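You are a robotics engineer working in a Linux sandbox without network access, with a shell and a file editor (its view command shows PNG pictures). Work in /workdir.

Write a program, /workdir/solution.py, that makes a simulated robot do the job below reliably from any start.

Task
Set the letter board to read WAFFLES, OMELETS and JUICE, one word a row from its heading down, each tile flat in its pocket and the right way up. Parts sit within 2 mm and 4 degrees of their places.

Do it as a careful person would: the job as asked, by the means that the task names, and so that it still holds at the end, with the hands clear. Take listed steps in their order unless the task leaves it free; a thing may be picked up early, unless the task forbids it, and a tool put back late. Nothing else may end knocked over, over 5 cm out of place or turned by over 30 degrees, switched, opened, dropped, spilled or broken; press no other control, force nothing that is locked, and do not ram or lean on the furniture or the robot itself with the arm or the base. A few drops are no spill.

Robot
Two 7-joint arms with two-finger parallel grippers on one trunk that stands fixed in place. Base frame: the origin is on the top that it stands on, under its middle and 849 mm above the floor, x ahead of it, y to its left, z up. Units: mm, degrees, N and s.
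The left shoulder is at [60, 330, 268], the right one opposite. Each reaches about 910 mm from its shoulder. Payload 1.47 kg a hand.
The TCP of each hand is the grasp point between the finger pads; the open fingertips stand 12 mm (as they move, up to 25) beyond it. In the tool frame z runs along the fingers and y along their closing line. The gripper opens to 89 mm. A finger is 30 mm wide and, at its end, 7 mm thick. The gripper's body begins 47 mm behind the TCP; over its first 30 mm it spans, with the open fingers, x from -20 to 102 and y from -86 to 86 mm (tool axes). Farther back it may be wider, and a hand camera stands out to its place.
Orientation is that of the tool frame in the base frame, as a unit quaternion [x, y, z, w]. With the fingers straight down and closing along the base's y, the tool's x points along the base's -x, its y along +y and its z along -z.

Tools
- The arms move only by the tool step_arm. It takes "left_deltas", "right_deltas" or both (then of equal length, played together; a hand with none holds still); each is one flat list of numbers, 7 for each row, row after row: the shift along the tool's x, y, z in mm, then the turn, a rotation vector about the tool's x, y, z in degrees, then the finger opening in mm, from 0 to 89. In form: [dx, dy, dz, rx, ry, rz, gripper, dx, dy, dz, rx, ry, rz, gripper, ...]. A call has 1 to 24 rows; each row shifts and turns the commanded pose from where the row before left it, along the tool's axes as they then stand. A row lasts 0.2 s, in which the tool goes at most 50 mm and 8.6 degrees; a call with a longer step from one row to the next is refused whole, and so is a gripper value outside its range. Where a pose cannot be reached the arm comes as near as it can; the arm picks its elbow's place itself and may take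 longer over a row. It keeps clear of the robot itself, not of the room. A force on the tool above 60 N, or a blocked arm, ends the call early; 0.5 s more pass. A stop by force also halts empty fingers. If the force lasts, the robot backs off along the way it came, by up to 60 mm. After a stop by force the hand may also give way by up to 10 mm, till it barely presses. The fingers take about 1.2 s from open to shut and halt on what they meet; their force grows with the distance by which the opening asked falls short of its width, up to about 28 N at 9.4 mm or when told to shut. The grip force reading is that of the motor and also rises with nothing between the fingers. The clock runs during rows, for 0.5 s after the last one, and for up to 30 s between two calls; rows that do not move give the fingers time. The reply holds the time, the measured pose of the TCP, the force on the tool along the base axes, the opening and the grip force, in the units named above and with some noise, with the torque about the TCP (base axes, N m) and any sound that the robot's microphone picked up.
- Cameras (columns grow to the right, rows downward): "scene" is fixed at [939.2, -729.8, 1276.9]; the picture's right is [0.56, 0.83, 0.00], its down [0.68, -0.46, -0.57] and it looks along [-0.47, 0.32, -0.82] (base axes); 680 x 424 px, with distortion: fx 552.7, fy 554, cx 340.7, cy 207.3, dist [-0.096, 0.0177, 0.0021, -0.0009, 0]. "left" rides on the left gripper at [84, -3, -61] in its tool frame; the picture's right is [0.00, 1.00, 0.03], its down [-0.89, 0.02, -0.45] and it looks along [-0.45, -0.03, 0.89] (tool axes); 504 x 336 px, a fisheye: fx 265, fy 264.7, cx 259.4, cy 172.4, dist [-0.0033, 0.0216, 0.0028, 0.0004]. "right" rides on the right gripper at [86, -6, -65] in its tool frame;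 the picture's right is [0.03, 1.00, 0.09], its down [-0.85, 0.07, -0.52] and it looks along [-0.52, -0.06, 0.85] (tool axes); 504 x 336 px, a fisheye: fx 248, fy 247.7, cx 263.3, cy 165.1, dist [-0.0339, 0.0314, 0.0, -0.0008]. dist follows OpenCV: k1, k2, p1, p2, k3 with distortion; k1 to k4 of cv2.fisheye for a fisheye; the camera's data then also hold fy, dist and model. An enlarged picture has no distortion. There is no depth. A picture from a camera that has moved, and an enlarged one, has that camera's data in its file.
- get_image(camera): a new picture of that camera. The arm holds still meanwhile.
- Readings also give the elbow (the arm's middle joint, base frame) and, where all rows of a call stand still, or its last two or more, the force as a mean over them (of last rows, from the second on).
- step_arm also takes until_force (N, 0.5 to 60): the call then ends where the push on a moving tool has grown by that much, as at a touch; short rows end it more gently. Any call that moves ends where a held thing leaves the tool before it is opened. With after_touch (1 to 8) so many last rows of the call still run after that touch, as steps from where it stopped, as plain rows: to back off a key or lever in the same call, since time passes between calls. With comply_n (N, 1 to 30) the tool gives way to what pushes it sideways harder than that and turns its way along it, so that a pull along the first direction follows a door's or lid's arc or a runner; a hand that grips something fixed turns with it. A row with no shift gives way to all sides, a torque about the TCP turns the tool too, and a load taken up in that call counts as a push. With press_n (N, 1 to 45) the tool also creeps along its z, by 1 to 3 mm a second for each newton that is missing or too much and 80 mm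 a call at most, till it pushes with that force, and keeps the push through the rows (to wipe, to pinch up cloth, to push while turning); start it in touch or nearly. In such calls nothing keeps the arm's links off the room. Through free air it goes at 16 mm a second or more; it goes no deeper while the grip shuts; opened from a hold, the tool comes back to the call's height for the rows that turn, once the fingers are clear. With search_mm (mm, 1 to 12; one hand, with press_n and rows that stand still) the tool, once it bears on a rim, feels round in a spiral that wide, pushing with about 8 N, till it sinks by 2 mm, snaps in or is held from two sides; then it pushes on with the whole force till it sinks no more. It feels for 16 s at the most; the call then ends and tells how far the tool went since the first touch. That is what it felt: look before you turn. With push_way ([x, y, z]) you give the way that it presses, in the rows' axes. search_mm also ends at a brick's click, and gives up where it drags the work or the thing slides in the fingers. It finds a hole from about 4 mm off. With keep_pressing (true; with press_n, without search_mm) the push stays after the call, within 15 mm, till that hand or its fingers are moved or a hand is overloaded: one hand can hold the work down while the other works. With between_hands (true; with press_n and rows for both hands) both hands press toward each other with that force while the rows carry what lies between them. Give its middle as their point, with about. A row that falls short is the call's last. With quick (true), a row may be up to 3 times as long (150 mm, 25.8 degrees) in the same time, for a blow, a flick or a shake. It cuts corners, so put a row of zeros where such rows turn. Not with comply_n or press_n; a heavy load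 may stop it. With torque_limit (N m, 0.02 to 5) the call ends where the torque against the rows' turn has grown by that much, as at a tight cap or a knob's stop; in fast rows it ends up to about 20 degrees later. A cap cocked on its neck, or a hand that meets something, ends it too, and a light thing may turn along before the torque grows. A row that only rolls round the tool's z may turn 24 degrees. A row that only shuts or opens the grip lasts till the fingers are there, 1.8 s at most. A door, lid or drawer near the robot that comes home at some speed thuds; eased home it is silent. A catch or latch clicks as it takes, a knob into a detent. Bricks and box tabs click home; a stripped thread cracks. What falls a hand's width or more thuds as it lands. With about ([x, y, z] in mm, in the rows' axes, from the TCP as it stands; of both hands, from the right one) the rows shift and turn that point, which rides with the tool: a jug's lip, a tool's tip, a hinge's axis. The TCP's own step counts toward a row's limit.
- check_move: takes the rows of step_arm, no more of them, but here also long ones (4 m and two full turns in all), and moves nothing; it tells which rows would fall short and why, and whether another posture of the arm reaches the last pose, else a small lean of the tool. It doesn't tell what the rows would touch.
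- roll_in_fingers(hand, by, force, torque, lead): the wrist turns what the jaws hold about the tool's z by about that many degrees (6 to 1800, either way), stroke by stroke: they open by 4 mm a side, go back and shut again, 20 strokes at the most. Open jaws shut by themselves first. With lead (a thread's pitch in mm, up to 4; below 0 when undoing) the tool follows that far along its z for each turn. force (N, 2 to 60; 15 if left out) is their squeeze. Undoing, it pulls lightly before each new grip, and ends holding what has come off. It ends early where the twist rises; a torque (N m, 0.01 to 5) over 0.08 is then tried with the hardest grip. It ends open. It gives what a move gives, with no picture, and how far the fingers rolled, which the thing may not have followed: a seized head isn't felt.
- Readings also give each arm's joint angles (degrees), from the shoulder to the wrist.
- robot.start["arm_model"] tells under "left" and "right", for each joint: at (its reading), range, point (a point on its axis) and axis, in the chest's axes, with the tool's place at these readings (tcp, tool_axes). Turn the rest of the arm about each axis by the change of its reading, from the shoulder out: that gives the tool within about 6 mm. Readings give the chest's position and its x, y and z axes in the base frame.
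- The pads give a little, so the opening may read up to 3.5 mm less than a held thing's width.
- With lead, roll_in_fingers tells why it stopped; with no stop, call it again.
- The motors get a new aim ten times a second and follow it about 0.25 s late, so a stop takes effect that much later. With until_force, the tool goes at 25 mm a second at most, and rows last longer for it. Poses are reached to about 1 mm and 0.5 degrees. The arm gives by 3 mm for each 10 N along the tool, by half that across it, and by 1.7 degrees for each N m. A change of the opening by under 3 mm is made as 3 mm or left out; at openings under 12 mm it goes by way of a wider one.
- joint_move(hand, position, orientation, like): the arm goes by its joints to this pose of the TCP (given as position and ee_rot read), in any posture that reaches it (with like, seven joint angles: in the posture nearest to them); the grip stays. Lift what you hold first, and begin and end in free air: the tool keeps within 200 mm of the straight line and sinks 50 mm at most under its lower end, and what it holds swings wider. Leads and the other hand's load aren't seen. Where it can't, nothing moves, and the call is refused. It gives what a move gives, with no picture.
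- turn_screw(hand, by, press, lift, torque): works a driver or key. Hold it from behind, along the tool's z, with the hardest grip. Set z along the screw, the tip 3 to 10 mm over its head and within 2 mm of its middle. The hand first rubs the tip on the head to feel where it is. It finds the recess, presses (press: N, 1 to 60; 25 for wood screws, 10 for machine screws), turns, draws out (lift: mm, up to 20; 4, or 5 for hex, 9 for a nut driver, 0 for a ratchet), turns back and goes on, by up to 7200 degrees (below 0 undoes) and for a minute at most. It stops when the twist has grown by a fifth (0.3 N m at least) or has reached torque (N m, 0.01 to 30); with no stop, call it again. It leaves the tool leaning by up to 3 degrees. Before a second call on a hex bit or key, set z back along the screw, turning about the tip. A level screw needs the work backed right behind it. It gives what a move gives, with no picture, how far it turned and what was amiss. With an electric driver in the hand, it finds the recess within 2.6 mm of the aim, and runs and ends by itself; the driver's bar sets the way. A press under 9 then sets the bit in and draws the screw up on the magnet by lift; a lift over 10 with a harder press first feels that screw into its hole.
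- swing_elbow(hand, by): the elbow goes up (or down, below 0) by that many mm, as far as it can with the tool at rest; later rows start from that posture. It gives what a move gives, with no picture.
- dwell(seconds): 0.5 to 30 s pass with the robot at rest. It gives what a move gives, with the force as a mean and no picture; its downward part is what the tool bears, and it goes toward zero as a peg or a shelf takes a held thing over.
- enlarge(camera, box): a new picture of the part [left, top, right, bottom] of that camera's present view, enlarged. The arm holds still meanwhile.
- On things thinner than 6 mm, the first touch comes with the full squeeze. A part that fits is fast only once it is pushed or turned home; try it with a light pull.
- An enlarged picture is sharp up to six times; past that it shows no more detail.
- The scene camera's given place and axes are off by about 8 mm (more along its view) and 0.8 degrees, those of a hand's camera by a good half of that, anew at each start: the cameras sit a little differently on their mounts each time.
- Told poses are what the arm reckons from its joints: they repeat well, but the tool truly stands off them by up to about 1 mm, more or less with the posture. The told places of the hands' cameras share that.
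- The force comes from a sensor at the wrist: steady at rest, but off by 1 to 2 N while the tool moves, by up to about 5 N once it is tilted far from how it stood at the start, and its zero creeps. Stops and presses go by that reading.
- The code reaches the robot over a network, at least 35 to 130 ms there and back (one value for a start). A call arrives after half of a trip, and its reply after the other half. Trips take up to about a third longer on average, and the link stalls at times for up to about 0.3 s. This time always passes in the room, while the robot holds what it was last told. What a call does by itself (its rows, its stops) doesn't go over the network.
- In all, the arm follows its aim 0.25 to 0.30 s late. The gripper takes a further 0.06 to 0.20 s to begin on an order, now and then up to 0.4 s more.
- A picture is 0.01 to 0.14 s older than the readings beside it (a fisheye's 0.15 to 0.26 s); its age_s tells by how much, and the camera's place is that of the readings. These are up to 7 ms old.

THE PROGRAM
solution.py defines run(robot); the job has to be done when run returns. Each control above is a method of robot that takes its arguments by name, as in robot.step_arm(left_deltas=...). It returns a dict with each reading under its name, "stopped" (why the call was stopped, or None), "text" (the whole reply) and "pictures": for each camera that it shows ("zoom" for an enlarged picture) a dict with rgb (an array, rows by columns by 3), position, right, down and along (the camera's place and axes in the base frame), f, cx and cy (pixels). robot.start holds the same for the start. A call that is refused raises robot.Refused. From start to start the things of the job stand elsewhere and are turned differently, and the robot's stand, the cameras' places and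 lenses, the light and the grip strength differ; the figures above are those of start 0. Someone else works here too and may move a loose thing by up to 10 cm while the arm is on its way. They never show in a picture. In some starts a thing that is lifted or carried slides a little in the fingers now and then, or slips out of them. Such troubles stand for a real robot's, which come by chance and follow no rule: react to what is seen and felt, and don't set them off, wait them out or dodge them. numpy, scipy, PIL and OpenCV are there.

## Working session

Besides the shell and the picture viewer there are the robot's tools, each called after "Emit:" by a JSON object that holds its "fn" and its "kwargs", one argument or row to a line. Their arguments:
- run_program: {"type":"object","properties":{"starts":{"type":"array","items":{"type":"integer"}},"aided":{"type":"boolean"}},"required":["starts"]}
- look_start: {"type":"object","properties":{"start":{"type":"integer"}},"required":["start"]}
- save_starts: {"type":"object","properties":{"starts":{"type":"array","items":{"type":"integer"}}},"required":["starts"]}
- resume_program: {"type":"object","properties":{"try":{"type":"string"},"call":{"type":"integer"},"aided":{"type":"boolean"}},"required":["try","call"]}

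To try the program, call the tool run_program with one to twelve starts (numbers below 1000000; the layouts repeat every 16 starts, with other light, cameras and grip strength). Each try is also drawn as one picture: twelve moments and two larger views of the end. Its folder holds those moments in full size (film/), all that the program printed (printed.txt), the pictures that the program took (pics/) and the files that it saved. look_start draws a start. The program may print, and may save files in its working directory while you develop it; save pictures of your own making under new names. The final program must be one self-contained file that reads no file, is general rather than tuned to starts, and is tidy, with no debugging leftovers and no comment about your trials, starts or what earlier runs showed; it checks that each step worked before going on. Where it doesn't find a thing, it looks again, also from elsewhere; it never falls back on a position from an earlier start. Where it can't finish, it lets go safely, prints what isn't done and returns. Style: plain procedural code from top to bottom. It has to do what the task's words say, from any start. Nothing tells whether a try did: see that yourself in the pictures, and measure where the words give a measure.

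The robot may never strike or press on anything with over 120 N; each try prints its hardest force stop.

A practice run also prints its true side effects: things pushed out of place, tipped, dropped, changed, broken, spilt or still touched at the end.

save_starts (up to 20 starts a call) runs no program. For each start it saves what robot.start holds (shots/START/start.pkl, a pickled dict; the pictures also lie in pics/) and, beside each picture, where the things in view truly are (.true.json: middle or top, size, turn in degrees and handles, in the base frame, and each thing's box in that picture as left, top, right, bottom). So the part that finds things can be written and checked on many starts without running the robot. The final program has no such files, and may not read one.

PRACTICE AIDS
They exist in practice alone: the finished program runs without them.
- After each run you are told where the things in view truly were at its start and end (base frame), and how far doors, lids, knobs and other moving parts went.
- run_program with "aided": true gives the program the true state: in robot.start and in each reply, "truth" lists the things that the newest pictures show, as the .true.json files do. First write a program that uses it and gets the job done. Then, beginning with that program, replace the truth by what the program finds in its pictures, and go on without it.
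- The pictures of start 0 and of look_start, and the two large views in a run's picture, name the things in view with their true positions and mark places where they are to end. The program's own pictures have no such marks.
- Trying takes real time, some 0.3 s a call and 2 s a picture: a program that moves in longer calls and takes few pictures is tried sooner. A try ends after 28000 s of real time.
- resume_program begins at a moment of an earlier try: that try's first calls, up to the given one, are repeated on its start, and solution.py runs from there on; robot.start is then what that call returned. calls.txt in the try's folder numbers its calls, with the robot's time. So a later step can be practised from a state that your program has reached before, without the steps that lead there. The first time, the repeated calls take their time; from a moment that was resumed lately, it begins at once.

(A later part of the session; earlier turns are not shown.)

```bash
cd /workdir && ls -la . src dev runs | head -120 && cat src/00_head.py && cat src/02_arm.py
```

```text
.:
total 52
drwxr-xr-x  8 agent agent  4096 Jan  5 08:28 .
drwxr-xr-x 22 root  root   4096 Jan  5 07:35 ..
drwxr-xr-x  2 agent agent  4096 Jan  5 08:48 dev
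drwxr-xr-x  2 agent agent  4096 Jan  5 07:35 pics
drwxr-xr-x 25 agent agent  4096 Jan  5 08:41 runs
drwxr-xr-x 29 agent agent  4096 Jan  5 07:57 shots
-rw-r--r--  1 agent agent 16823 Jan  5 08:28 solution.py
drwxr-xr-x  2 agent agent  4096 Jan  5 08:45 src
drwxr-xr-x  3 agent agent  4096 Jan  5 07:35 start0

dev:
total 42376
drwxr-xr-x 2 agent agent     4096 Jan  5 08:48 .
drwxr-xr-x 8 agent agent     4096 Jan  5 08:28 ..
-rw-r--r-- 1 agent agent     1220 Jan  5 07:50 a.py
-rw-r--r-- 1 agent agent      952 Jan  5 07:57 b.py
-rw-r--r-- 1 agent agent     3427 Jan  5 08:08 base.py
-rw-r--r-- 1 agent agent      643 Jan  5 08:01 c.py
-rw-r--r-- 1 agent agent      348 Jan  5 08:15 cal_006_start11_0_-0.5.pkl
-rw-r--r-- 1 agent agent      348 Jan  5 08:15 cal_006_start11_0_0.pkl
-rw-r--r-- 1 agent agent      348 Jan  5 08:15 cal_006_start11_1_-0.5.pkl
-rw-r--r-- 1 agent agent      348 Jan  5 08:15 cal_006_start11_1_0.pkl
-rw-r--r-- 1 agent agent      348 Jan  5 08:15 cal_006_start8_0_-0.5.pkl
-rw-r--r-- 1 agent agent      348 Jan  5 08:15 cal_006_start8_0_0.pkl
-rw-r--r-- 1 agent agent      348 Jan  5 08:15 cal_006_start8_1_-0.5.pkl
-rw-r--r-- 1 agent agent      348 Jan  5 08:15 cal_006_start8_1_0.pkl
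-rw-r--r-- 1 agent agent      348 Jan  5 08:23 cal_007_start3_0_0.pkl
-rw-r--r-- 1 agent agent      348 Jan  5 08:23 cal_007_start3_1_0.pkl
-rw-r--r-- 1 agent agent     1286 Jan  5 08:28 collect.py
-rw-r--r-- 1 agent agent      822 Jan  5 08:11 d.py
-rw-r--r-- 1 agent agent     2868 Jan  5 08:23 e.py
-rw-r--r-- 1 agent agent      966 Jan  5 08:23 f.py
-rw-r--r-- 1 agent agent     3064 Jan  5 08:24 g.py
-rw-r--r-- 1 agent agent     8865 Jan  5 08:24 glyphs.pkl
-rw-r--r-- 1 agent agent      789 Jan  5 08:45 lib.py
-rw-r--r-- 1 agent agent   492498 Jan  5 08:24 m.png
-rw-r--r-- 1 agent agent  3087192 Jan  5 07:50 m0.png
-rw-r--r-- 1 agent agent  1101597 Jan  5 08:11 m1.png
-rw-r--r-- 1 agent agent  3178794 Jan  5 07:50 m2.png
-rw-r--r-- 1 agent agent  3176619 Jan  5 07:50 m3.png
-rw-r--r-- 1 agent agent      678 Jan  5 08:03 mont.py
-rw-r--r-- 1 agent agent     2083 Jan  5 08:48 o1.txt
-rw-r--r-- 1 agent agent     1962 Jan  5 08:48 o2.txt
-rw-r--r-- 1 agent agent     5747 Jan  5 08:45 state0.pkl
-rw-r--r-- 1 agent agent     6817 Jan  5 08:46 state1.pkl
-rw-r--r-- 1 agent agent     6013 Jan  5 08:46 state10.pkl
-rw-r--r-- 1 agent agent     7349 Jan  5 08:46 state12.pkl
-rw-r--r-- 1 agent agent     6011 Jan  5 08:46 state13.pkl
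-rw-r--r-- 1 agent agent    16665 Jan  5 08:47 state14.pkl
-rw-r--r-- 1 agent agent    12430 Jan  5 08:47 state15.pkl
-rw-r--r-- 1 agent agent     6010 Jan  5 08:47 state19.pkl
-rw-r--r-- 1 agent agent     6013 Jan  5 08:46 state2.pkl
-rw-r--r-- 1 agent agent    10551 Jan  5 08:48 state24.pkl
-rw-r--r-- 1 agent agent     9755 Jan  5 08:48 state27.pkl
-rw-r--r-- 1 agent agent    10548 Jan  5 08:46 state4.pkl
-rw-r--r-- 1 agent agent    18031 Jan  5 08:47 state5.pkl
-rw-r--r-- 1 agent agent    13494 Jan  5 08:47 state6.pkl
-rw-r--r-- 1 agent agent     5748 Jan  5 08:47 state7.pkl
-rw-r--r-- 1 agent agent    11626 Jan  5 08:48 state9.pkl
-rw-r--r-- 1 agent agent     1951 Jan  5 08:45 t1.py
-rw-r--r-- 1 agent agent     3062 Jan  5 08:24 tileposes.pkl
-rw-r--r-- 1 agent agent 32032060 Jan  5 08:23 tiles.pkl

runs:
total 100
drwxr-xr-x 25 agent agent 4096 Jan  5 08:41 .
drwxr-xr-x  8 agent agent 4096 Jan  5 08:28 ..
drwxr-xr-x  3 agent agent 4096 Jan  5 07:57 003_start3
drwxr-xr-x  4 agent agent 4096 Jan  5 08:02 004_start3
drwxr-xr-x  4 agent agent 4096 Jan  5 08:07 005_start3
drwxr-xr-x  4 agent agent 4096 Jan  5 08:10 006_start11
drwxr-xr-x  4 agent agent 4096 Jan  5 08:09 006_start3
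drwxr-xr-x  4 agent agent 4096 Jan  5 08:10 006_start8
drwxr-xr-x  4 agent agent 4096 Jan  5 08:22 007_start3
drwxr-xr-x  4 agent agent 4096 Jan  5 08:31 008_start0
drwxr-xr-x  4 agent agent 4096 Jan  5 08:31 008_start15
drwxr-xr-x  4 agent agent 4096 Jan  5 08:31 008_start4
drwxr-xr-x  4 agent agent 4096 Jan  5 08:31 008_start7
drwxr-xr-x  4 agent agent 4096 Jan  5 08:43 009_start1
drwxr-xr-x  4 agent agent 4096 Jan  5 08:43 009_start10
drwxr-xr-x  4 agent agent 4096 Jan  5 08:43 009_start12
drwxr-xr-x  4 agent agent 4096 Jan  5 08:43 009_start13
drwxr-xr-x  4 agent agent 4096 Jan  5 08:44 009_start14
drwxr-xr-x  4 agent agent 4096 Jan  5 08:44 009_start19
drwxr-xr-x  4 agent agent 4096 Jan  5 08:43 009_start2
drwxr-xr-x  4 agent agent 4096 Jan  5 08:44 009_start24
drwxr-xr-x  4 agent agent 4096 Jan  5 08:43 009_start27
drwxr-xr-x  4 agent agent 4096 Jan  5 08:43 009_start5
drwxr-xr-x  4 agent agent 4096 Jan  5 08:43 009_start6
drwxr-xr-x  4 agent agent 4096 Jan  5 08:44 009_start9

src:
total 48
drwxr-xr-x 2 agent agent  4096 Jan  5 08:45 .
drwxr-xr-x 8 agent agent  4096 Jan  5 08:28 ..
-rw-r--r-- 1 agent agent   903 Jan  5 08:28 00_head.py
-rw-r--r-- 1 agent agent  4378 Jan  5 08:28 01_glyphs.py
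-rw-r--r-- 1 agent agent 10335 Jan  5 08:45 02_arm.py
-rw-r--r-- 1 agent agent 16073 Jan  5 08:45 03_vision.py
"""Sets a letter board: finds the board and the tiles, then seats the tiles one by one, checking each."""
import itertools
from types import SimpleNamespace

import cv2
import numpy as np
from scipy import ndimage
from scipy.optimize import least_squares
from scipy.spatial.transform import Rotation

WORDS = ("WAFFLES", "OMELETS", "JUICE")

# Proportions of the board and its tiles. The size of a unit (job.scale, about 1 mm) is measured.
TILE = np.array([32.0, 40.0])
POCKET = np.array([33.2, 41.2])
BOARD = np.array([340.0, 232.0])
PANEL = np.array([320.0, 212.0])
POCKETS = [(letter, 44.0 * (column - (len(word) - 1) / 2), 43.0 - 60.0 * row)
           for row, word in enumerate(WORDS) for column, letter in enumerate(word)]
# Heights in tile thicknesses (job.thick, measured): panel over table, frame over panel, depth of a pocket.
PANEL_HEIGHT, FRAME_LIP, POCKET_DEPTH = 15 / 14, 2 / 14, 5 / 14


SIDE = {"left": 1, "right": -1}
HIGH = 350.0          # height of the TCP that is clear of everything on the table
NARROW = 16.0         # opening at which the fingers hide little of the hand camera's view
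FINGERS_DOWN = np.diag([1.0, -1.0, -1.0])

job = SimpleNamespace()


# ---------------------------------------------------------------- frames
# A frame is a 4 x 4 matrix. A stance of the tool is (x, y, z, heading, pitch, roll): the heading is the way
# its camera side faces, and a positive pitch swings the fingertips to that side.

def frame(turn=np.eye(3), place=(0, 0, 0)):
    result = np.eye(4)
    result[:3, :3], result[:3, 3] = turn, place
    return result


def flat_frame(place, yaw):
    return frame(Rotation.from_euler("z", yaw, degrees=True).as_matrix(), place)


def nudge(change):
    """The frame of a shift in mm and a rotation vector in degrees."""
    return frame(cv2.Rodrigues(np.radians(change[3:6]))[0], change[:3])


def carried(pose, points):
    return np.asarray(points, float) @ pose[:3, :3].T + pose[:3, 3]


def within(pose, points):
    return (np.asarray(points, float) - pose[:3, 3]) @ pose[:3, :3]


def yaw_of(pose):
    return np.degrees(np.arctan2(pose[1, 0], pose[0, 0]))


def tilt_of(pose):
    return np.degrees(np.arccos(np.clip(pose[2, 2], -1, 1)))


def wrap(angle):
    return (angle + 180) % 360 - 180


def length(vectors):
    return np.linalg.norm(vectors, axis=-1)


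def lattice(xs, ys, zs):
    return np.array(list(itertools.product(xs, ys, zs)), float)


def tool_turns(stances):
    angles = np.asarray(stances, float)[..., 3:] * [1, -1, 1]
    return Rotation.from_euler("ZYX", angles, degrees=True).as_matrix() @ FINGERS_DOWN


def tool_frame(stance):
    return frame(tool_turns(stance), stance[:3])


def bearing(hand, place):
    away = np.asarray(place, float)[..., :2] - job.shoulder[hand][:2]
    return np.degrees(np.arctan2(away[..., 1], away[..., 0]))


def stance_of(hand, pose, twist=0.0):
    """The stance of a tool frame, wound so that the wrist's twist is nearest to the given one."""
    heading, pitch, roll = Rotation.from_matrix(pose[:3, :3] @ FINGERS_DOWN).as_euler("ZYX", degrees=True)
    middle = bearing(hand, pose[:3, 3]) + twist
    return np.array([*pose[:3, 3], middle + wrap(heading - middle), -pitch, roll])


def polar_stance(hand, outward, radius, height, pitch=0.0):
    angle = SIDE[hand] * outward
    x, y = job.shoulder[hand][:2] + radius * np.array([np.cos(np.radians(angle)), np.sin(np.radians(angle))])
    return np.array([x, y, height, angle, pitch, 0.0])


def raised(stance, by):
    return stance + np.array([0, 0, by, 0, 0, 0])


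def at_height(stance, height):
    return raised(stance, height - stance[2])


# ---------------------------------------------------------------- moving the arms

def command(control, **arguments):
    """Calls a control of the robot, keeps its readings and tells why it stopped, if it did."""
    reply = getattr(job.robot, control)(**arguments)
    job.reading.update(reply)
    return reply["stopped"]


def measured(hand):
    return frame(Rotation.from_quat(job.reading[hand + "_ee_rot"]).as_matrix(), job.reading[hand + "_position"])


def stance_now(hand):
    return stance_of(hand, measured(hand), SIDE[hand] * job.reading[hand + "_joint angles"][6])


def finger_reach(opening):
    """How far the fingertips stand beyond the TCP; they swing on links as they shut."""
    return np.interp(opening, [0, 28, 40, 50, 60, 70, 89], [24.0, 24.5, 23.8, 22.5, 20.6, 18.3, 12.0])


def rows_along(start, stances, opening, stride, twist=8.0, rests=0):
    """Rows for step_arm that lead through the stances, with so many still rows after each."""
    rows = []
    for end in stances:
        count = int(np.ceil(max(length((end - start)[:3]) / stride, np.abs(end - start)[3:].sum() / twist, 1e-9)))
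        poses = [tool_frame(stance) for stance in np.linspace(start, end, count + 1)]
        for before, after in zip(poses, poses[1:]):
            step = np.linalg.inv(before) @ after
            rows.append([*step[:3, 3], *Rotation.from_matrix(step[:3, :3]).as_rotvec(degrees=True), opening])
        rows += [[0, 0, 0, 0, 0, 0, opening]] * rests
        start = end
    return np.array(rows, float)


def move(hand, *stances, opening=None, stride=45.0, rests=1, **guards):
    """Leads the tool through the stances. Tells why it didn't get there, or None if it did."""
    if opening is not None:
        job.opening[hand] = float(np.clip(opening, 0, 89))
    rows = rows_along(job.aim[hand], stances, job.opening[hand], stride, rests=rests)
    for part in np.array_split(rows, -(-len(rows) // 24)):
        stopped = command("step_arm", **{hand + "_deltas": part.ravel().tolist()}, **guards)
        if stopped:
            job.aim[hand] = stance_now(hand)
            return stopped
    miss = stance_now(hand) - stances[-1]
    miss[3] = wrap(miss[3])
    if length(miss[:3]) > 5 or length(miss[3:]) > 3:
        job.aim[hand] = stance_now(hand)
        return "the arm fell short"
    # Rows are relative, so in free air the readings slowly correct the reckoned aim.
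    free = length(job.reading[hand + "_ft_force"]) < 1.5 or stances[-1][2] > 60
    job.aim[hand] = stances[-1] + (0.25 * miss if free else 0)
    return None


def can_follow(hand, stances, opening):
    rows = rows_along(job.aim[hand], stances, opening, stride=1000.0, twist=75.0)
    try:
        return "short" not in job.robot.check_move(**{hand + "_deltas": rows.ravel().tolist()})["text"]
    except job.robot.Refused:
        return False


def rise(hand):
    """Takes the hand up to the clear height, drawing it in where it would be out of reach there."""
    now = job.aim[hand]
    if now[2] < HIGH - 5:
        radius = length(now[:2] - job.shoulder[hand][:2])
        top = polar_stance(hand, SIDE[hand] * bearing(hand, now), np.clip(radius, 330, 600), HIGH)
        top[3] = now[3]
        move(hand, top)


def park(hand):
    """Puts the hand high on its own side, with the elbow up and the wrist untwisted."""
    rest = polar_stance(hand, 35, 400, HIGH + 60)
    if length(job.aim[hand] - rest) < 5:
        return
    rise(hand)
    try:
        command("joint_move", hand=hand, position=rest[:3].tolist(), like=[-35, -25, 0, 114, 0, 91, 0],
                orientation=Rotation.from_matrix(tool_turns(rest)).as_quat().tolist())
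        job.aim[hand] = rest if length(stance_now(hand) - rest) < 3 else stance_now(hand)
    except job.robot.Refused:
        move(hand, rest)


def take_turn(hand):
    park("left" if hand == "right" else "right")


# ---------------------------------------------------------------- cameras

def as_view(camera, picture):
    axes = Rotation.from_matrix(np.array([picture["right"], picture["down"], picture["along"]]).T).as_matrix()
    return SimpleNamespace(camera=camera, rgb=np.ascontiguousarray(picture["rgb"], np.uint8),
                           told=frame(axes, picture["position"]), model=picture.get("model"),
                           opening=job.reading.get(camera + "_gripper_width"),
                           dist=picture.get("dist"), centre=np.array([picture["cx"], picture["cy"]]),
                           focal=np.array([picture["f"], picture.get("fy", picture["f"])]))


def eye_of(view):
    """The camera's frame: as told, with the calibrated correction for how it sits on its mount."""
    return view.told @ job.mount[view.camera]


def project(view, points, eye=None):
    local = within(eye_of(view) if eye is None else eye, points)
    flat = local[..., :2] / np.maximum(local[..., 2:], 1e-3)
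    radius = length(flat)[..., None] + 1e-9
    if view.model == "fisheye":
        angle = np.arctan(radius)
        flat = flat / radius * angle * np.polyval([*view.dist[::-1], 1], angle ** 2)
    elif view.dist is not None:
        k1, k2, p1, p2, k3 = view.dist
        near = flat * np.minimum(1, 1 / radius)
        square = np.minimum(radius, 1) ** 2
        flat = flat * (np.polyval([k3, k2, k1, 1], square) + 2 * near @ [[p2], [p1]]) + square * [p2, p1]
    return flat * view.focal + view.centre


def on_level(view, pixels, height):
    """Where the rays of an enlarged picture's pixels meet a level plane; far off for those that don't."""
    eye = eye_of(view)
    rays = np.insert((np.asarray(pixels, float) - view.centre) / view.focal, 2, 1, axis=-1) @ eye[:3, :3].T
    return eye[:3, 3] + rays * (height - eye[2, 3]) / np.minimum(rays[..., 2:], -0.05)


def in_picture(view, pixels, margin=0):
    return np.all((pixels >= margin) & (pixels <= np.array(view.rgb.shape[1::-1]) - 1 - margin), axis=-1)


def sample(image, pixels, smooth=cv2.INTER_LINEAR):
    return cv2.remap(image, np.clip(pixels, -9, 9999).astype(np.float32), None, smooth)


def snapshot(camera):
    return as_view(camera, job.robot.get_image(camera=camera)["pictures"][camera])


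def enlarged(hand, box):
    return as_view(hand, job.robot.enlarge(camera=hand, box=[int(edge) for edge in box])["pictures"]["zoom"])


def close_up(hand, points):
    """An enlarged picture of the part of the hand camera's view that holds the points."""
    lens = job.lens[hand]
    size = np.array(lens.rgb.shape[1::-1])
    pixels = project(lens, points, measured(hand) @ job.bracket[hand] @ job.mount[hand])
    low = np.clip(pixels.min(axis=0), 0, size - 60)
    return enlarged(hand, [*low, *np.clip(pixels.max(axis=0), low + 60, size)])


def sweep(hand):
    """The hand camera's whole view in six overlapping enlarged pictures."""
    height, width = job.lens[hand].rgb.shape[:2]
    side = 0.57 * height
    return [enlarged(hand, [left, top, left + side, top + side])
            for top in (0, height - side) for left in np.linspace(0.03 * width, 0.97 * width - side, 3)]


def begin(robot):
    job.robot, job.reading = robot, dict(robot.start)
    job.shoulder = {hand: np.add(robot.start["chest position"], robot.start["arm_model"][hand]["point"][0])
                    for hand in SIDE}
    job.aim = {hand: stance_now(hand) for hand in SIDE}
    job.opening = {hand: 89.0 for hand in SIDE}
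    job.lens = {camera: as_view(camera, picture) for camera, picture in robot.start["pictures"].items()}
    job.mount = {camera: np.eye(4) for camera in job.lens}
    job.bracket = {hand: np.linalg.inv(measured(hand)) @ job.lens[hand].told for hand in SIDE}
```

```bash
cd /workdir && cat src/03_vision.py && cat dev/collect.py dev/lib.py dev/t1.py dev/mont.py && head -c 1500 src/01_glyphs.py
```

```text
# ---------------------------------------------------------------- fitting models to edges

def brightness(view):
    return np.log(view.rgb.astype(np.float32).mean(axis=2) + 60)


def redness(view):
    shades = np.log(view.rgb.astype(np.float32) + 30)
    return 0.5 * (shades[..., 0] - shades[..., 2])


def outline(corners, spacing, inset=0.0):
    """Points along a polygon, each with the unit normal to the right of its side."""
    edges = []
    for start, end in zip(corners, np.roll(corners, -1, axis=0)):
        size = length(end - start)
        along = (end - start) / size
        count = int(round((size - 2 * inset) / spacing))
        for step in range(count):
            point = start + along * (inset + (step + 0.5) * (size - 2 * inset) / count)
            edges.append([*point, 0, along[1], -along[0], 0])
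    return np.array(edges)


def rectangle(size):
    return np.array([[-1, -1], [1, -1], [1, 1], [-1, 1]]) * np.asarray(size) / 2


def edge_pixels(view, eye, pose, scale, edges):
    """Where a model's edge points show in a picture, and their normals there."""
    points, normals = edges[:, :3] * scale, edges[:, 3:]
    probes = np.stack([points, points + 0.1 * normals, points + np.cross([0, 0, 0.1], normals)])
    pixels, outward, onward = project(view, carried(pose, probes), eye)
    across = (onward - pixels)[:, ::-1] * [1, -1]
    across *= (np.sign(np.sum(across * (outward - pixels), axis=1)) / (length(across) + 1e-12))[:, None]
    return pixels, across


def edge_offsets(view, image, pixels, across, reach):
    """How far along each normal the image rises most steeply, and whether it clearly does."""
    steps = np.arange(-np.ceil(2 * reach) - 4, np.ceil(2 * reach) + 5) / 2
    lines = pixels[:, None] + across[:, None] * steps[:, None]
    beside = across[:, None, ::-1] * [1, -1]
    profile = np.mean([sample(image, lines + shift * beside, cv2.INTER_CUBIC) for shift in (-2, -1, 0, 1, 2)], axis=0)
    slope = 2 * ndimage.gaussian_filter1d(profile, 1.5, axis=1, order=1)
    peak = 4 + np.argmax((slope * np.exp(-0.5 * (steps / reach) ** 2))[:, 4:-4], axis=1)
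    before, top, after = (slope[np.arange(len(peak)), peak + shift] for shift in (-1, 0, 1))
    clear = (top > before) & (top > after) & (top > 0.012) & in_picture(view, pixels, reach + 4)
    return steps[peak] + 0.25 * np.clip((after - before) / (2 * top - before - after + 1e-9), -1, 1), clear


def fit_edges(layers, place_edges, spread, reaches):
    """Fits the parameters of a model to edges in pictures, starting from zero, with a prior of the given spread.

    layers lists (view, image, pixels per mm); place_edges(parameters) gives (pixels, normals) for each layer.
    Returns the parameters and, for each layer, the share of its edge points that were found on the model.
    """
    spread = np.append(spread, 0.5)     # the last parameter is the bias of blurred edges, in pixels
    values = np.zeros(len(spread))
    for reach in reaches:
        placed = place_edges(values[:-1])
        found = [edge_offsets(view, image, *edges, max(1.5, reach * zoom))
                 for (view, image, zoom), edges in zip(layers, placed)]
        offsets, clear = (np.concatenate(column) for column in zip(*found))
        pixels, across = (np.concatenate(column) for column in zip(*placed))
        zooms = np.concatenate([np.full(len(edges[0]), layer[2]) for layer, edges in zip(layers, placed)])
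        slopes = np.ones((len(offsets), len(spread)))
        for index, step in enumerate(0.01 * np.eye(len(spread) - 1)):
            shifted = np.concatenate([edges[0] for edges in place_edges(values[:-1] + step)])
            slopes[:, index] = np.sum((shifted - pixels) * across, axis=1) / 0.01
        slopes[~clear] = 0
        misses = offsets = offsets - values[-1]
        for softness in (1.0, 0.5, 0.3, 0.2, 0.2):
            noise = softness * np.maximum(1.5, reach * zooms)
            weighted = slopes.T * clear / (noise ** 2 + misses ** 2) / 4
            change = np.linalg.solve(weighted @ slopes + np.diag(spread ** -2), weighted @ offsets - values / spread ** 2)
            misses = offsets - slopes @ change
        values = values + change
    on_model = clear & (np.abs(misses) < np.maximum(0.7, 0.3 * zooms))
    ends = np.cumsum([len(edges[0]) for edges in placed])[:-1]
    return values[:-1], [part.mean() for part in np.split(on_model, ends)]


def zoom_at(view, place):
    """Pixels per mm at a place in the picture."""
    eye = eye_of(view)
    return length(project(view, place + eye[:3, 0]) - project(view, place))


def top_view(view, low, high, height, cell):
    """The picture laid flat on a level plane, indexed by x and y; black where it shows nothing."""
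    xs, ys = np.meshgrid(np.arange(low[0], high[0], cell), np.arange(low[1], high[1], cell), indexing="ij")
    return sample(view.rgb, project(view, np.stack([xs, ys, np.full_like(xs, height)], axis=-1)))


# ---------------------------------------------------------------- the board
# Its frame lies in the middle of the blue panel's face, with x along the rows and y toward the heading.

WORK_LOW, WORK_HIGH = np.array([-160.0, -880.0]), np.array([920.0, 880.0])
POCKET_EDGES = np.concatenate([outline(rectangle(POCKET) + (x, y), 3.5, 2.5) for _, x, y in POCKETS])
PANEL_EDGES = outline(rectangle(PANEL), 6.0, 5.0)


def pocket_frame(index):
    """Where the face of a tile lies when it is seated in this pocket."""
    _, x, y = POCKETS[index]
    return job.board @ frame(place=(x * job.scale, y * job.scale, (1 - POCKET_DEPTH) * job.thick))


def hidden(view, points, boxes):
    """Which points are out of the picture, or behind one of the boxes, given as (frame, low, high)."""
    covered = ~in_picture(view, project(view, points), 6)
    for pose, low, high in boxes:
        start = within(pose, points)
        toward = within(pose, eye_of(view)[:3, 3]) - start + 1e-9
        first, second = (low - start) / toward, (high - start) / toward
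        enter, leave = np.minimum(first, second).max(axis=1), np.maximum(first, second).min(axis=1)
        covered |= (enter < leave) & (leave > 0) & (enter < 1)
    return covered


def tile_box(pose, margin=0.0):
    half = TILE * job.scale / 2 + margin
    return pose, np.array([*-half, -job.thick]), np.array([*half, margin])


def finger_boxes(view):
    tool, half = view.told @ np.linalg.inv(job.bracket[view.camera]), view.opening / 2
    return [(tool, np.array([-18, low, -70]), np.array([18, low + 20, finger_reach(view.opening) + 2]))
            for low in (half - 2, -half - 18)]


def board_layers(view, board, scale, boxes):
    """The pockets' rims and the panel's border that show in a view, each as (layer, edges)."""
    border = PANEL_EDGES.copy()
    facing = np.sum((within(board, eye_of(view)[:3, 3]) - border[:, :3] * scale) * border[:, 3:], axis=1) > 0
    border[facing, 2] = FRAME_LIP * job.thick / scale
    result = []
    for edges, channel in ((POCKET_EDGES, brightness), (border, redness)):
        points = carried(board, edges[:, :3] * scale)
        shown = ~hidden(view, points, boxes + finger_boxes(view))
        if shown.sum() >= 8:
            result.append(((view, channel(view), zoom_at(view, points[shown].mean(axis=0))), edges[shown]))
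    return result


def fit_board(views, board, scale, reaches, spread, boxes=()):
    """Refines the board's frame. The spread is that of x, y, z, yaw, scale (percent) and of the camera's mount.

    Returns the frame, the scale, the correction of the mount and the share of the edges that were found.
    """
    parts = [part for view in views for part in board_layers(view, board, scale, list(boxes))]
    if not parts:
        return board, scale, np.eye(4), 0.0

    def unpack(values):
        mount = nudge(values[5:]) if len(values) > 5 else np.eye(4)
        return board @ nudge([*values[:3], 0, 0, values[3]]), scale * (1 + values[4] / 100), mount

    def place_edges(values):
        pose, size, mount = unpack(values)
        return [edge_pixels(layer[0], eye_of(layer[0]) @ mount, pose, size, edges) for layer, edges in parts]

    values, shares = fit_edges([layer for layer, _ in parts], place_edges, spread, reaches)
    return *unpack(values), np.average(shares, weights=[len(edges) for _, edges in parts])


def board_guesses(view, height):
    """Frames and scales of blue rectangles of the panel's shape, turned both ways round."""
    cell = 3.0
    flat = np.log(cv2.blur(top_view(view, WORK_LOW, WORK_HIGH, height, cell), (2, 2)).astype(np.float32) + 10)
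    blueness = flat[..., 2] - (flat[..., 0] + 2 * flat[..., 1]) / 3
    found = []
    for level in (0.45, 0.35, 0.25, 0.15, 0.07):
        mask = cv2.morphologyEx((blueness > level).astype(np.uint8), cv2.MORPH_OPEN, np.ones((2, 2)))
        for contour in cv2.findContours(mask, cv2.RETR_EXTERNAL, cv2.CHAIN_APPROX_SIMPLE)[0]:
            middle, sides, angle = cv2.minAreaRect(np.ascontiguousarray(contour[..., ::-1]))
            scales = (np.sort(sides)[::-1] + 1) * cell / PANEL
            filled = cv2.contourArea(cv2.convexHull(contour)) / max(np.prod(sides), 1)
            if 0.7 < scales.mean() < 1.4 and abs(scales[0] / scales[1] - 1) < 0.08 and filled > 0.85:
                place = (*(WORK_LOW + cell * np.array(middle)), height)
                found.append((filled, place, angle + (0 if sides[0] > sides[1] else 90), scales.mean()))
    return [(flat_frame(place, yaw + half_turn), scale)
            for _, place, yaw, scale in sorted(found)[-2:] for half_turn in (0, 180)]


def find_board(views, height, known_scale=None):
    """The best fitting frame and scale of the board in any of the hand cameras' views, or None."""
    best, least = None, 0.45
    for view in views:
        for board, scale in board_guesses(view, height):
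            seated = [tile_box(board @ np.linalg.inv(job.board) @ pocket_frame(index), 2) for index in job.seated]
            board, scale, _, share = fit_board([view], board, known_scale or scale, (7, 5, 3, 2),
                                               [20, 20, 0.01, 5, 0.01 if known_scale else 5], seated)
            if share > least:
                best, least = (board, scale), share
    return best


# ---------------------------------------------------------------- the tiles
# A tile's frame lies in the middle of its lettered face, with y toward the top of the letter.

INK = {letter: [np.array([pair.split(",") for pair in loop.split()], float) / 10 for loop in text.split("|")]
       for letter, text in GLYPHS.items()}
INK_EDGES = {letter: np.concatenate([outline(loop, 0.9, 0.15) for loop in loops]) for letter, loops in INK.items()}
FACE_EDGES = outline(rectangle(TILE)[::-1], 1.2, 1.5)
FACE_GRID = lattice(np.arange(-14.5, 14.6, 0.5), np.arange(-18.0, 18.1, 0.5), [0])
DISC = np.array([point for point in lattice(*[np.arange(-17.6, 17.7, 0.8)] * 2, [0]) if length(point) < 17.7])


def ink_at(letter, points):
    """How dark the letter's face is at these points, slightly blurred."""
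    face = np.zeros((500, 500), np.float32)
    cv2.fillPoly(face, [np.round(loop * 10 + 250).astype(np.int32) for loop in INK[letter]], 1.0)
    return sample(cv2.GaussianBlur(face, (0, 0), 3.5), points[..., :2].reshape(-1, points.shape[-2], 2) * 10 + 250)


def standard(values, mask=1.0):
    """The values on a mask with zero mean and unit length, so that their dot product is a correlation."""
    mask = np.broadcast_to(mask, np.broadcast_shapes(np.shape(mask), values.shape))
    values = (values - np.sum(values * mask, axis=-1, keepdims=True) / mask.sum(axis=-1, keepdims=True)) * mask
    return values / (length(values)[..., None] + 1e-9)


def letter_patterns():
    """For each letter: its face, its ink's centre, and its looks about that centre at every turn."""
    patterns = {}
    for letter in INK:
        face = ink_at(letter, FACE_GRID)[0]
        centre = face @ FACE_GRID / face.sum()
        yaws = np.arange(0, 360, 6)
        points = np.array([within(flat_frame((0, 0, 0), yaw), DISC) + centre for yaw in yaws])
        masks = np.all(np.abs(points[..., :2]) < TILE / 2 - 1, axis=-1).astype(np.float32)
        patterns[letter] = SimpleNamespace(face=standard(face), centre=centre, yaws=yaws, masks=masks,
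                                           looks=standard(ink_at(letter, points), masks))
    return patterns


PATTERNS = letter_patterns()


def ink_blots(view, height):
    """Places on a level plane where the picture shows a letter-sized dark blot on a light ground."""
    rows, columns = view.rgb.shape[:2]
    corners = on_level(view, [[0, 0], [columns, 0], [0, rows], [columns, rows]], height)[:, :2]
    below, span = eye_of(view)[:2, 3], 1.8 * (eye_of(view)[2, 3] - height)
    low = np.max([corners.min(axis=0), WORK_LOW, below - span], axis=0)
    high = np.min([corners.max(axis=0), WORK_HIGH, below + span], axis=0)
    if np.any(high - low < 30):
        return []
    cell = 0.6 * job.scale
    grey = cv2.GaussianBlur(top_view(view, low, high, height, cell).mean(axis=2, dtype=np.float32), (0, 0), 0.6)
    ground = cv2.morphologyEx(grey, cv2.MORPH_CLOSE, np.ones((17, 17)))
    blots = []
    for level in (0.62, 0.82):
        _, _, stats, centres = cv2.connectedComponentsWithStats(((grey < level * ground) & (ground > 60)).astype(np.uint8))
        for (_, _, width, depth, area), centre in zip(stats, centres):
            place = np.array([*(low + cell * centre[::-1]), height])
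            if 200 < area < 1100 and 26 < max(width, depth) < 62 and all(length(place - other) > 1.5 for other in blots):
                blots.append(place)
    return blots


def letter_guesses(view, image, blot):
    """The likeliest letters and frames of a tile whose ink is centred on the blot."""
    patch = -sample(image, project(view, blot + DISC * job.scale)[None])[0]
    patch -= patch.mean()
    guesses = []
    for letter, pattern in PATTERNS.items():
        spread = pattern.masks @ patch ** 2 - (pattern.masks @ patch) ** 2 / pattern.masks.sum(axis=1)
        scores = pattern.looks @ patch / np.sqrt(np.maximum(spread, 1e-6))
        peaks = np.flatnonzero(scores == ndimage.maximum_filter1d(scores, 15, mode="wrap"))
        guesses += [(scores[peak], letter, pattern.yaws[peak]) for peak in peaks]
    guesses.sort(reverse=True)
    return [(letter, flat_frame(blot, yaw) @ frame(place=-PATTERNS[letter].centre * job.scale))
            for score, letter, yaw in guesses[:4] if score > max(0.55, guesses[0][0] - 0.15)]


def fit_tile(view, image, letter, pose, spread, reaches=(2.0, 1.2, 0.6, 0.3)):
    """Refines a tile's frame on the edges of its letter and its face, and scores how well the letter matches."""
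    eye, zoom = eye_of(view), zoom_at(view, pose[:3, 3])

    def place_edges(values):
        moved = pose @ nudge(values)
        return [edge_pixels(view, eye, moved, job.scale, edges) for edges in (INK_EDGES[letter], FACE_EDGES)]

    values, shares = fit_edges([(view, image, zoom)] * 2, place_edges, spread, reaches)
    pose = pose @ nudge(values)
    pixels = project(view, carried(pose, FACE_GRID * job.scale))
    match = standard(-np.exp(sample(image, pixels[None])[0])) @ PATTERNS[letter].face
    return SimpleNamespace(letter=letter, pose=pose, match=match, shares=shares, zoom=zoom,
                           whole=in_picture(view, pixels).all())


def read_tiles(view, height):
    """The tiles that an enlarged picture shows with their faces near the given height."""
    image, tiles = brightness(view), []
    for blot in ink_blots(view, height):
        if any(length(project(view, blot) - project(view, tile.pose[:3, 3])) < 8 * tile.zoom for tile in tiles):
            continue
        spread = [5, 5, 3, 3, 3, 10] if zoom_at(view, blot) < 2.2 else [10, 10, 15, 15, 15, 10]
        fits = [fit_tile(view, image, letter, pose, spread) for letter, pose in letter_guesses(view, image, blot)]
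        fits = [fit for fit in fits if fit.whole and fit.match > 0.88 and fit.shares[0] > 0.7]
        if fits:
            tiles.append(max(fits, key=lambda fit: fit.match))
    return tiles

import pickle,time
def run(robot):
    t0=time.time()
    begin(robot); T=robot.start['truth']
    wide=list(job.lens.values()); zooms=[]; cal=[]
    for hand in SIDE: rise(hand)
    for hand in sorted(SIDE,key=lambda h:-SIDE[h]*job.aim[h][1]): park(hand)
    print(job.reading['left_joint angles'],job.reading['right_joint angles'])
    wide.append(snapshot('scene'))
    for hand in SIDE:
        take_turn(hand)
        for outward,radius,pitch in [(50,400,0),(25,480,40),(5,400,0),(-10,520,35),(-35,500,35),(-40,400,0)]:
            r=move(hand,polar_stance(hand,outward,radius,HIGH,pitch),opening=NARROW,rests=2)
            if r: print(hand,outward,r)
            wide.append(snapshot(hand)); zooms+=sweep(hand)
        c=np.array(T[0]['centre']); B=flat_frame(c,T[0]['yaw'])
        if length(c[:2]-job.shoulder[hand][:2])>650: continue
        b=bearing(hand,c)
        move(hand,np.array([c[0],c[1],280,b,0,0]))
        for dx,z,a in [(0,230,0),(-50,200,-120),(40,110,-100),(0,90,0),(-40,110,100),(50,200,120)]:
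            p=carried(B,[dx,0,z]); r=move(hand,np.array([*p,b+a,0,0]),rests=3)
            if r: print(hand,a,r)
            cal.append(enlarged(hand,[132,10,372,250]))
    print(time.time()-t0)
    pickle.dump((T,wide,zooms,cal,job.bracket),open('log.pkl','wb'))
import os
os.environ['OMP_NUM_THREADS']='1';os.environ['OPENBLAS_NUM_THREADS']='1'
import glob,pickle,sys,time
sys.path.insert(0,'/workdir/dev')
from mont import mont
for f in sorted(glob.glob('/workdir/src/*.py')): exec(compile(open(f).read(),f,'exec'))
np.set_printoptions(suppress=True,linewidth=200,precision=2)
RUNS={int(d.split('start')[1]):d for d in glob.glob('/workdir/runs/00[89]_start*')}
def load(n):
    T,wide,zooms,cal,br=pickle.load(open(RUNS[n]+'/log.pkl','rb'))
    for v in wide+zooms+cal: v.opening=16
    for v in wide[:3]: v.opening=89
    job.bracket=br; job.mount={c:np.eye(4) for c in('scene','left','right')}; job.thick=14.; job.seated={}; job.scale=1
    job.shoulder={'left':np.array([60,330,268.]),'right':np.array([60,-330,268.])}
    return T,wide,zooms,cal
from lib import *
for n in (sorted(RUNS) if len(sys.argv)<2 else map(int,sys.argv[1:])):
    T,wide,zooms,cal=load(n); t0=time.time()
    r=find_board([v for v in wide if v.camera!='scene'],10)
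    if r is None: print(n,'NO BOARD'); continue
    job.board,job.scale=r; b=T[0]
    msg=f"{n} coarse {job.board[:2,3]-b['centre'][:2]} {wrap(yaw_of(job.board)-b['yaw']):.1f} {job.scale*340-b['size'][0]:.1f} {time.time()-t0:.1f}s"
    for hand in SIDE:
        V=[v for v in cal if v.camera==hand]
        if not V: continue
        for k,(vs,re) in enumerate([(V[:1],(8,6,4,2)),(V,(9,9,6,4,2)),(V,(2,1,.6,.6))]):
            job.board,job.scale,m,sh=fit_board(vs,job.board,job.scale,re,[20,20,15,5,5]+([6,6,6,.7,.7,.7] if k else []))
            job.mount[hand]=job.mount[hand]@m
        msg+=f"\n   {hand} {job.board[:2,3]-b['centre'][:2]} z{job.board[2,3]-b['foot_top_z'][1]+2:.1f} {wrap(yaw_of(job.board)-b['yaw']):.1f} {job.scale*340-b['size'][0]:.1f} sh{sh:.2f} {job.mount[hand][:3,3]}"
    t0=time.time(); tiles=[]
    for v in zooms:
        for t in read_tiles(v,job.board[2,3]-1):
            o=[u for u in tiles if length(u[0].pose[:2,3]-t.pose[:2,3])<20]
            if o: o[0].append(t)
            else: tiles.append([t])
    best=[max(u,key=lambda t:t.match) for u in tiles]
    msg+=f"\n   {len(tiles)} {sorted(t.letter for t in best)==sorted(''.join(WORDS))} minviews {min(map(len,tiles))} minmatch {min(t.match for t in best):.3f} {time.time()-t0:.1f}s conflicts {[''.join(t.letter for t in u) for u in tiles if len(set(t.letter for t in u))>1]}"
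    E=[]
    for L,t in zip(''.join(WORDS),T[1:]):
        u=min(best,key=lambda u:length(u.pose[:2,3]-t['centre'][:2])); E.append((length(u.pose[:2,3]-t['centre'][:2]),abs(wrap(yaw_of(u.pose)-t['yaw'])),tilt_of(u.pose)))
        if E[-1][1]>5: msg+=f' flip {u.letter}'
    print(msg,np.max(E,0))
    pickle.dump((job.board,job.scale,job.mount,best),open(f'/workdir/dev/state{n}.pkl','wb'))
import cv2,numpy as np,sys
def mont(ims,cols,out='dev/m.png',scale=1):
    ims=[cv2.imread(i) if isinstance(i,str) else i for i in ims]
    ims=[cv2.cvtColor(i,cv2.COLOR_GRAY2BGR) if i.ndim==2 else i for i in ims]
    H=max(i.shape[0] for i in ims);W=max(i.shape[1] for i in ims)
    rows=(len(ims)+cols-1)//cols
    M=np.zeros((rows*H,cols*W,3),np.uint8)
    for k,i in enumerate(ims): M[k//cols*H:k//cols*H+i.shape[0],k%cols*W:k%cols*W+i.shape[1]]=i
    if scale!=1: M=cv2.resize(M,None,fx=scale,fy=scale,interpolation=cv2.INTER_AREA if scale<1 else cv2.INTER_CUBIC)
    cv2.imwrite(out,M)
if __name__=='__main__': mont(sys.argv[3:],int(sys.argv[1]),scale=float(sys.argv[2]))
# Outlines of the letters as x,y from the middle of a tile's face, in tenths of a unit, with the ink on the left.
GLYPHS = {
    "A": "-24,114 -103,-92 -106,-95 -120,-99 -121,-110 -53,-110 -53,-100 -54,-99 -78,-95 -81,-93 -61,-37 23,-37 "
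         "26,-38 46,-94 41,-96 21,-99 20,-101 21,-111 119,-111 120,-100 105,-95 102,-93 24,113 22,114 | -17,79 "
         "18,-17 16,-18 -53,-18 -54,-16 -19,78",
    "C": "-75,-83 -58,-96 -43,-103 -25,-108 -9,-111 17,-112 45,-110 75,-104 93,-98 95,-46 93,-42 80,-43 74,-79 "
         "69,-83 55,-90 34,-95 14,-95 -6,-91 -19,-85 -32,-74 -43,-55 -50,-30 -52,-4 -51,25 -45,52 -37,70 -23,84 "
         "-11,91 7,96 28,97 51,92 60,89 72,82 77,51 89,50 91,52 90,103 62,110 42,113 13,114 -15,113 -31,110 -50,103 "
         "-64,95 -80,82 -93,64 -101,45 -106,19 -107,-8 -104,-29 -98,-49 -89,-67",
    "E": "-111,115 -112,105 -111,103 -85,99 -82,97 -82,-94 -85,-96 -111,-100 -112,-101 -111,-111 92,-112 96,-52 "
         "95,-49 81,-50 72,-88 70,-91 24,-93 -27,-93 -29,-92 -28,-6 30,-5 31,-8 36,-30 50,-31 51,-29 50,38 36,38 "
         "31,15 29,13 -27,13 -29,14 -29,96 22,97 60,94 62,93 67,59 80,58 82,60 82,115",
    "F": "-101,115 -102,107 -101,103 -73,98 -72,-94 -75,-96 -99,-100 -99,-111 -95,-112 18,-112 19,-102 17,-100 "
         "-17,-96 -19,-94 -19,-17 -17,-15 35,-15 37,-17 42,-43 56,-44 57,-42 57,30 55,32 42,31 37,5 35,3 -18,4 "
         "-19,96 -18,97 13,97 66,94 67,92 72,56 73,55 87,55 88,57 88,114 58,115",
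    "I": "-56,115 -57,105 -56,104 -30,99 -28,97
```

```bash
cd /workdir && ls runs/009_start10 runs/009_start10/pics | head -40; ls runs/007_start3; python dev/mont.py 2 1 start0/pics/000_scene.png shots/3/pics/000_scene.png shots/7/pics/000_scene.png shots/14/pics/000_scene.png
```

```text
runs/009_start10:
calls.txt
film
film.png
log.pkl
pics
printed.txt
solution.py

runs/009_start10/pics:
000_left.json
000_left.png
000_right.json
000_right.png
000_scene.json
000_scene.png
006_scene.json
006_scene.png
008_left.json
008_left.png
009_zoom.json
009_zoom.png
010_zoom.json
010_zoom.png
011_zoom.json
011_zoom.png
012_zoom.json
012_zoom.png
013_zoom.json
013_zoom.png
014_zoom.json
014_zoom.png
016_left.json
016_left.png
017_zoom.json
017_zoom.png
018_zoom.json
018_zoom.png
019_zoom.json
019_zoom.png
calls.txt
film
film.png
log.pkl
pics
printed.txt
solution.py
```

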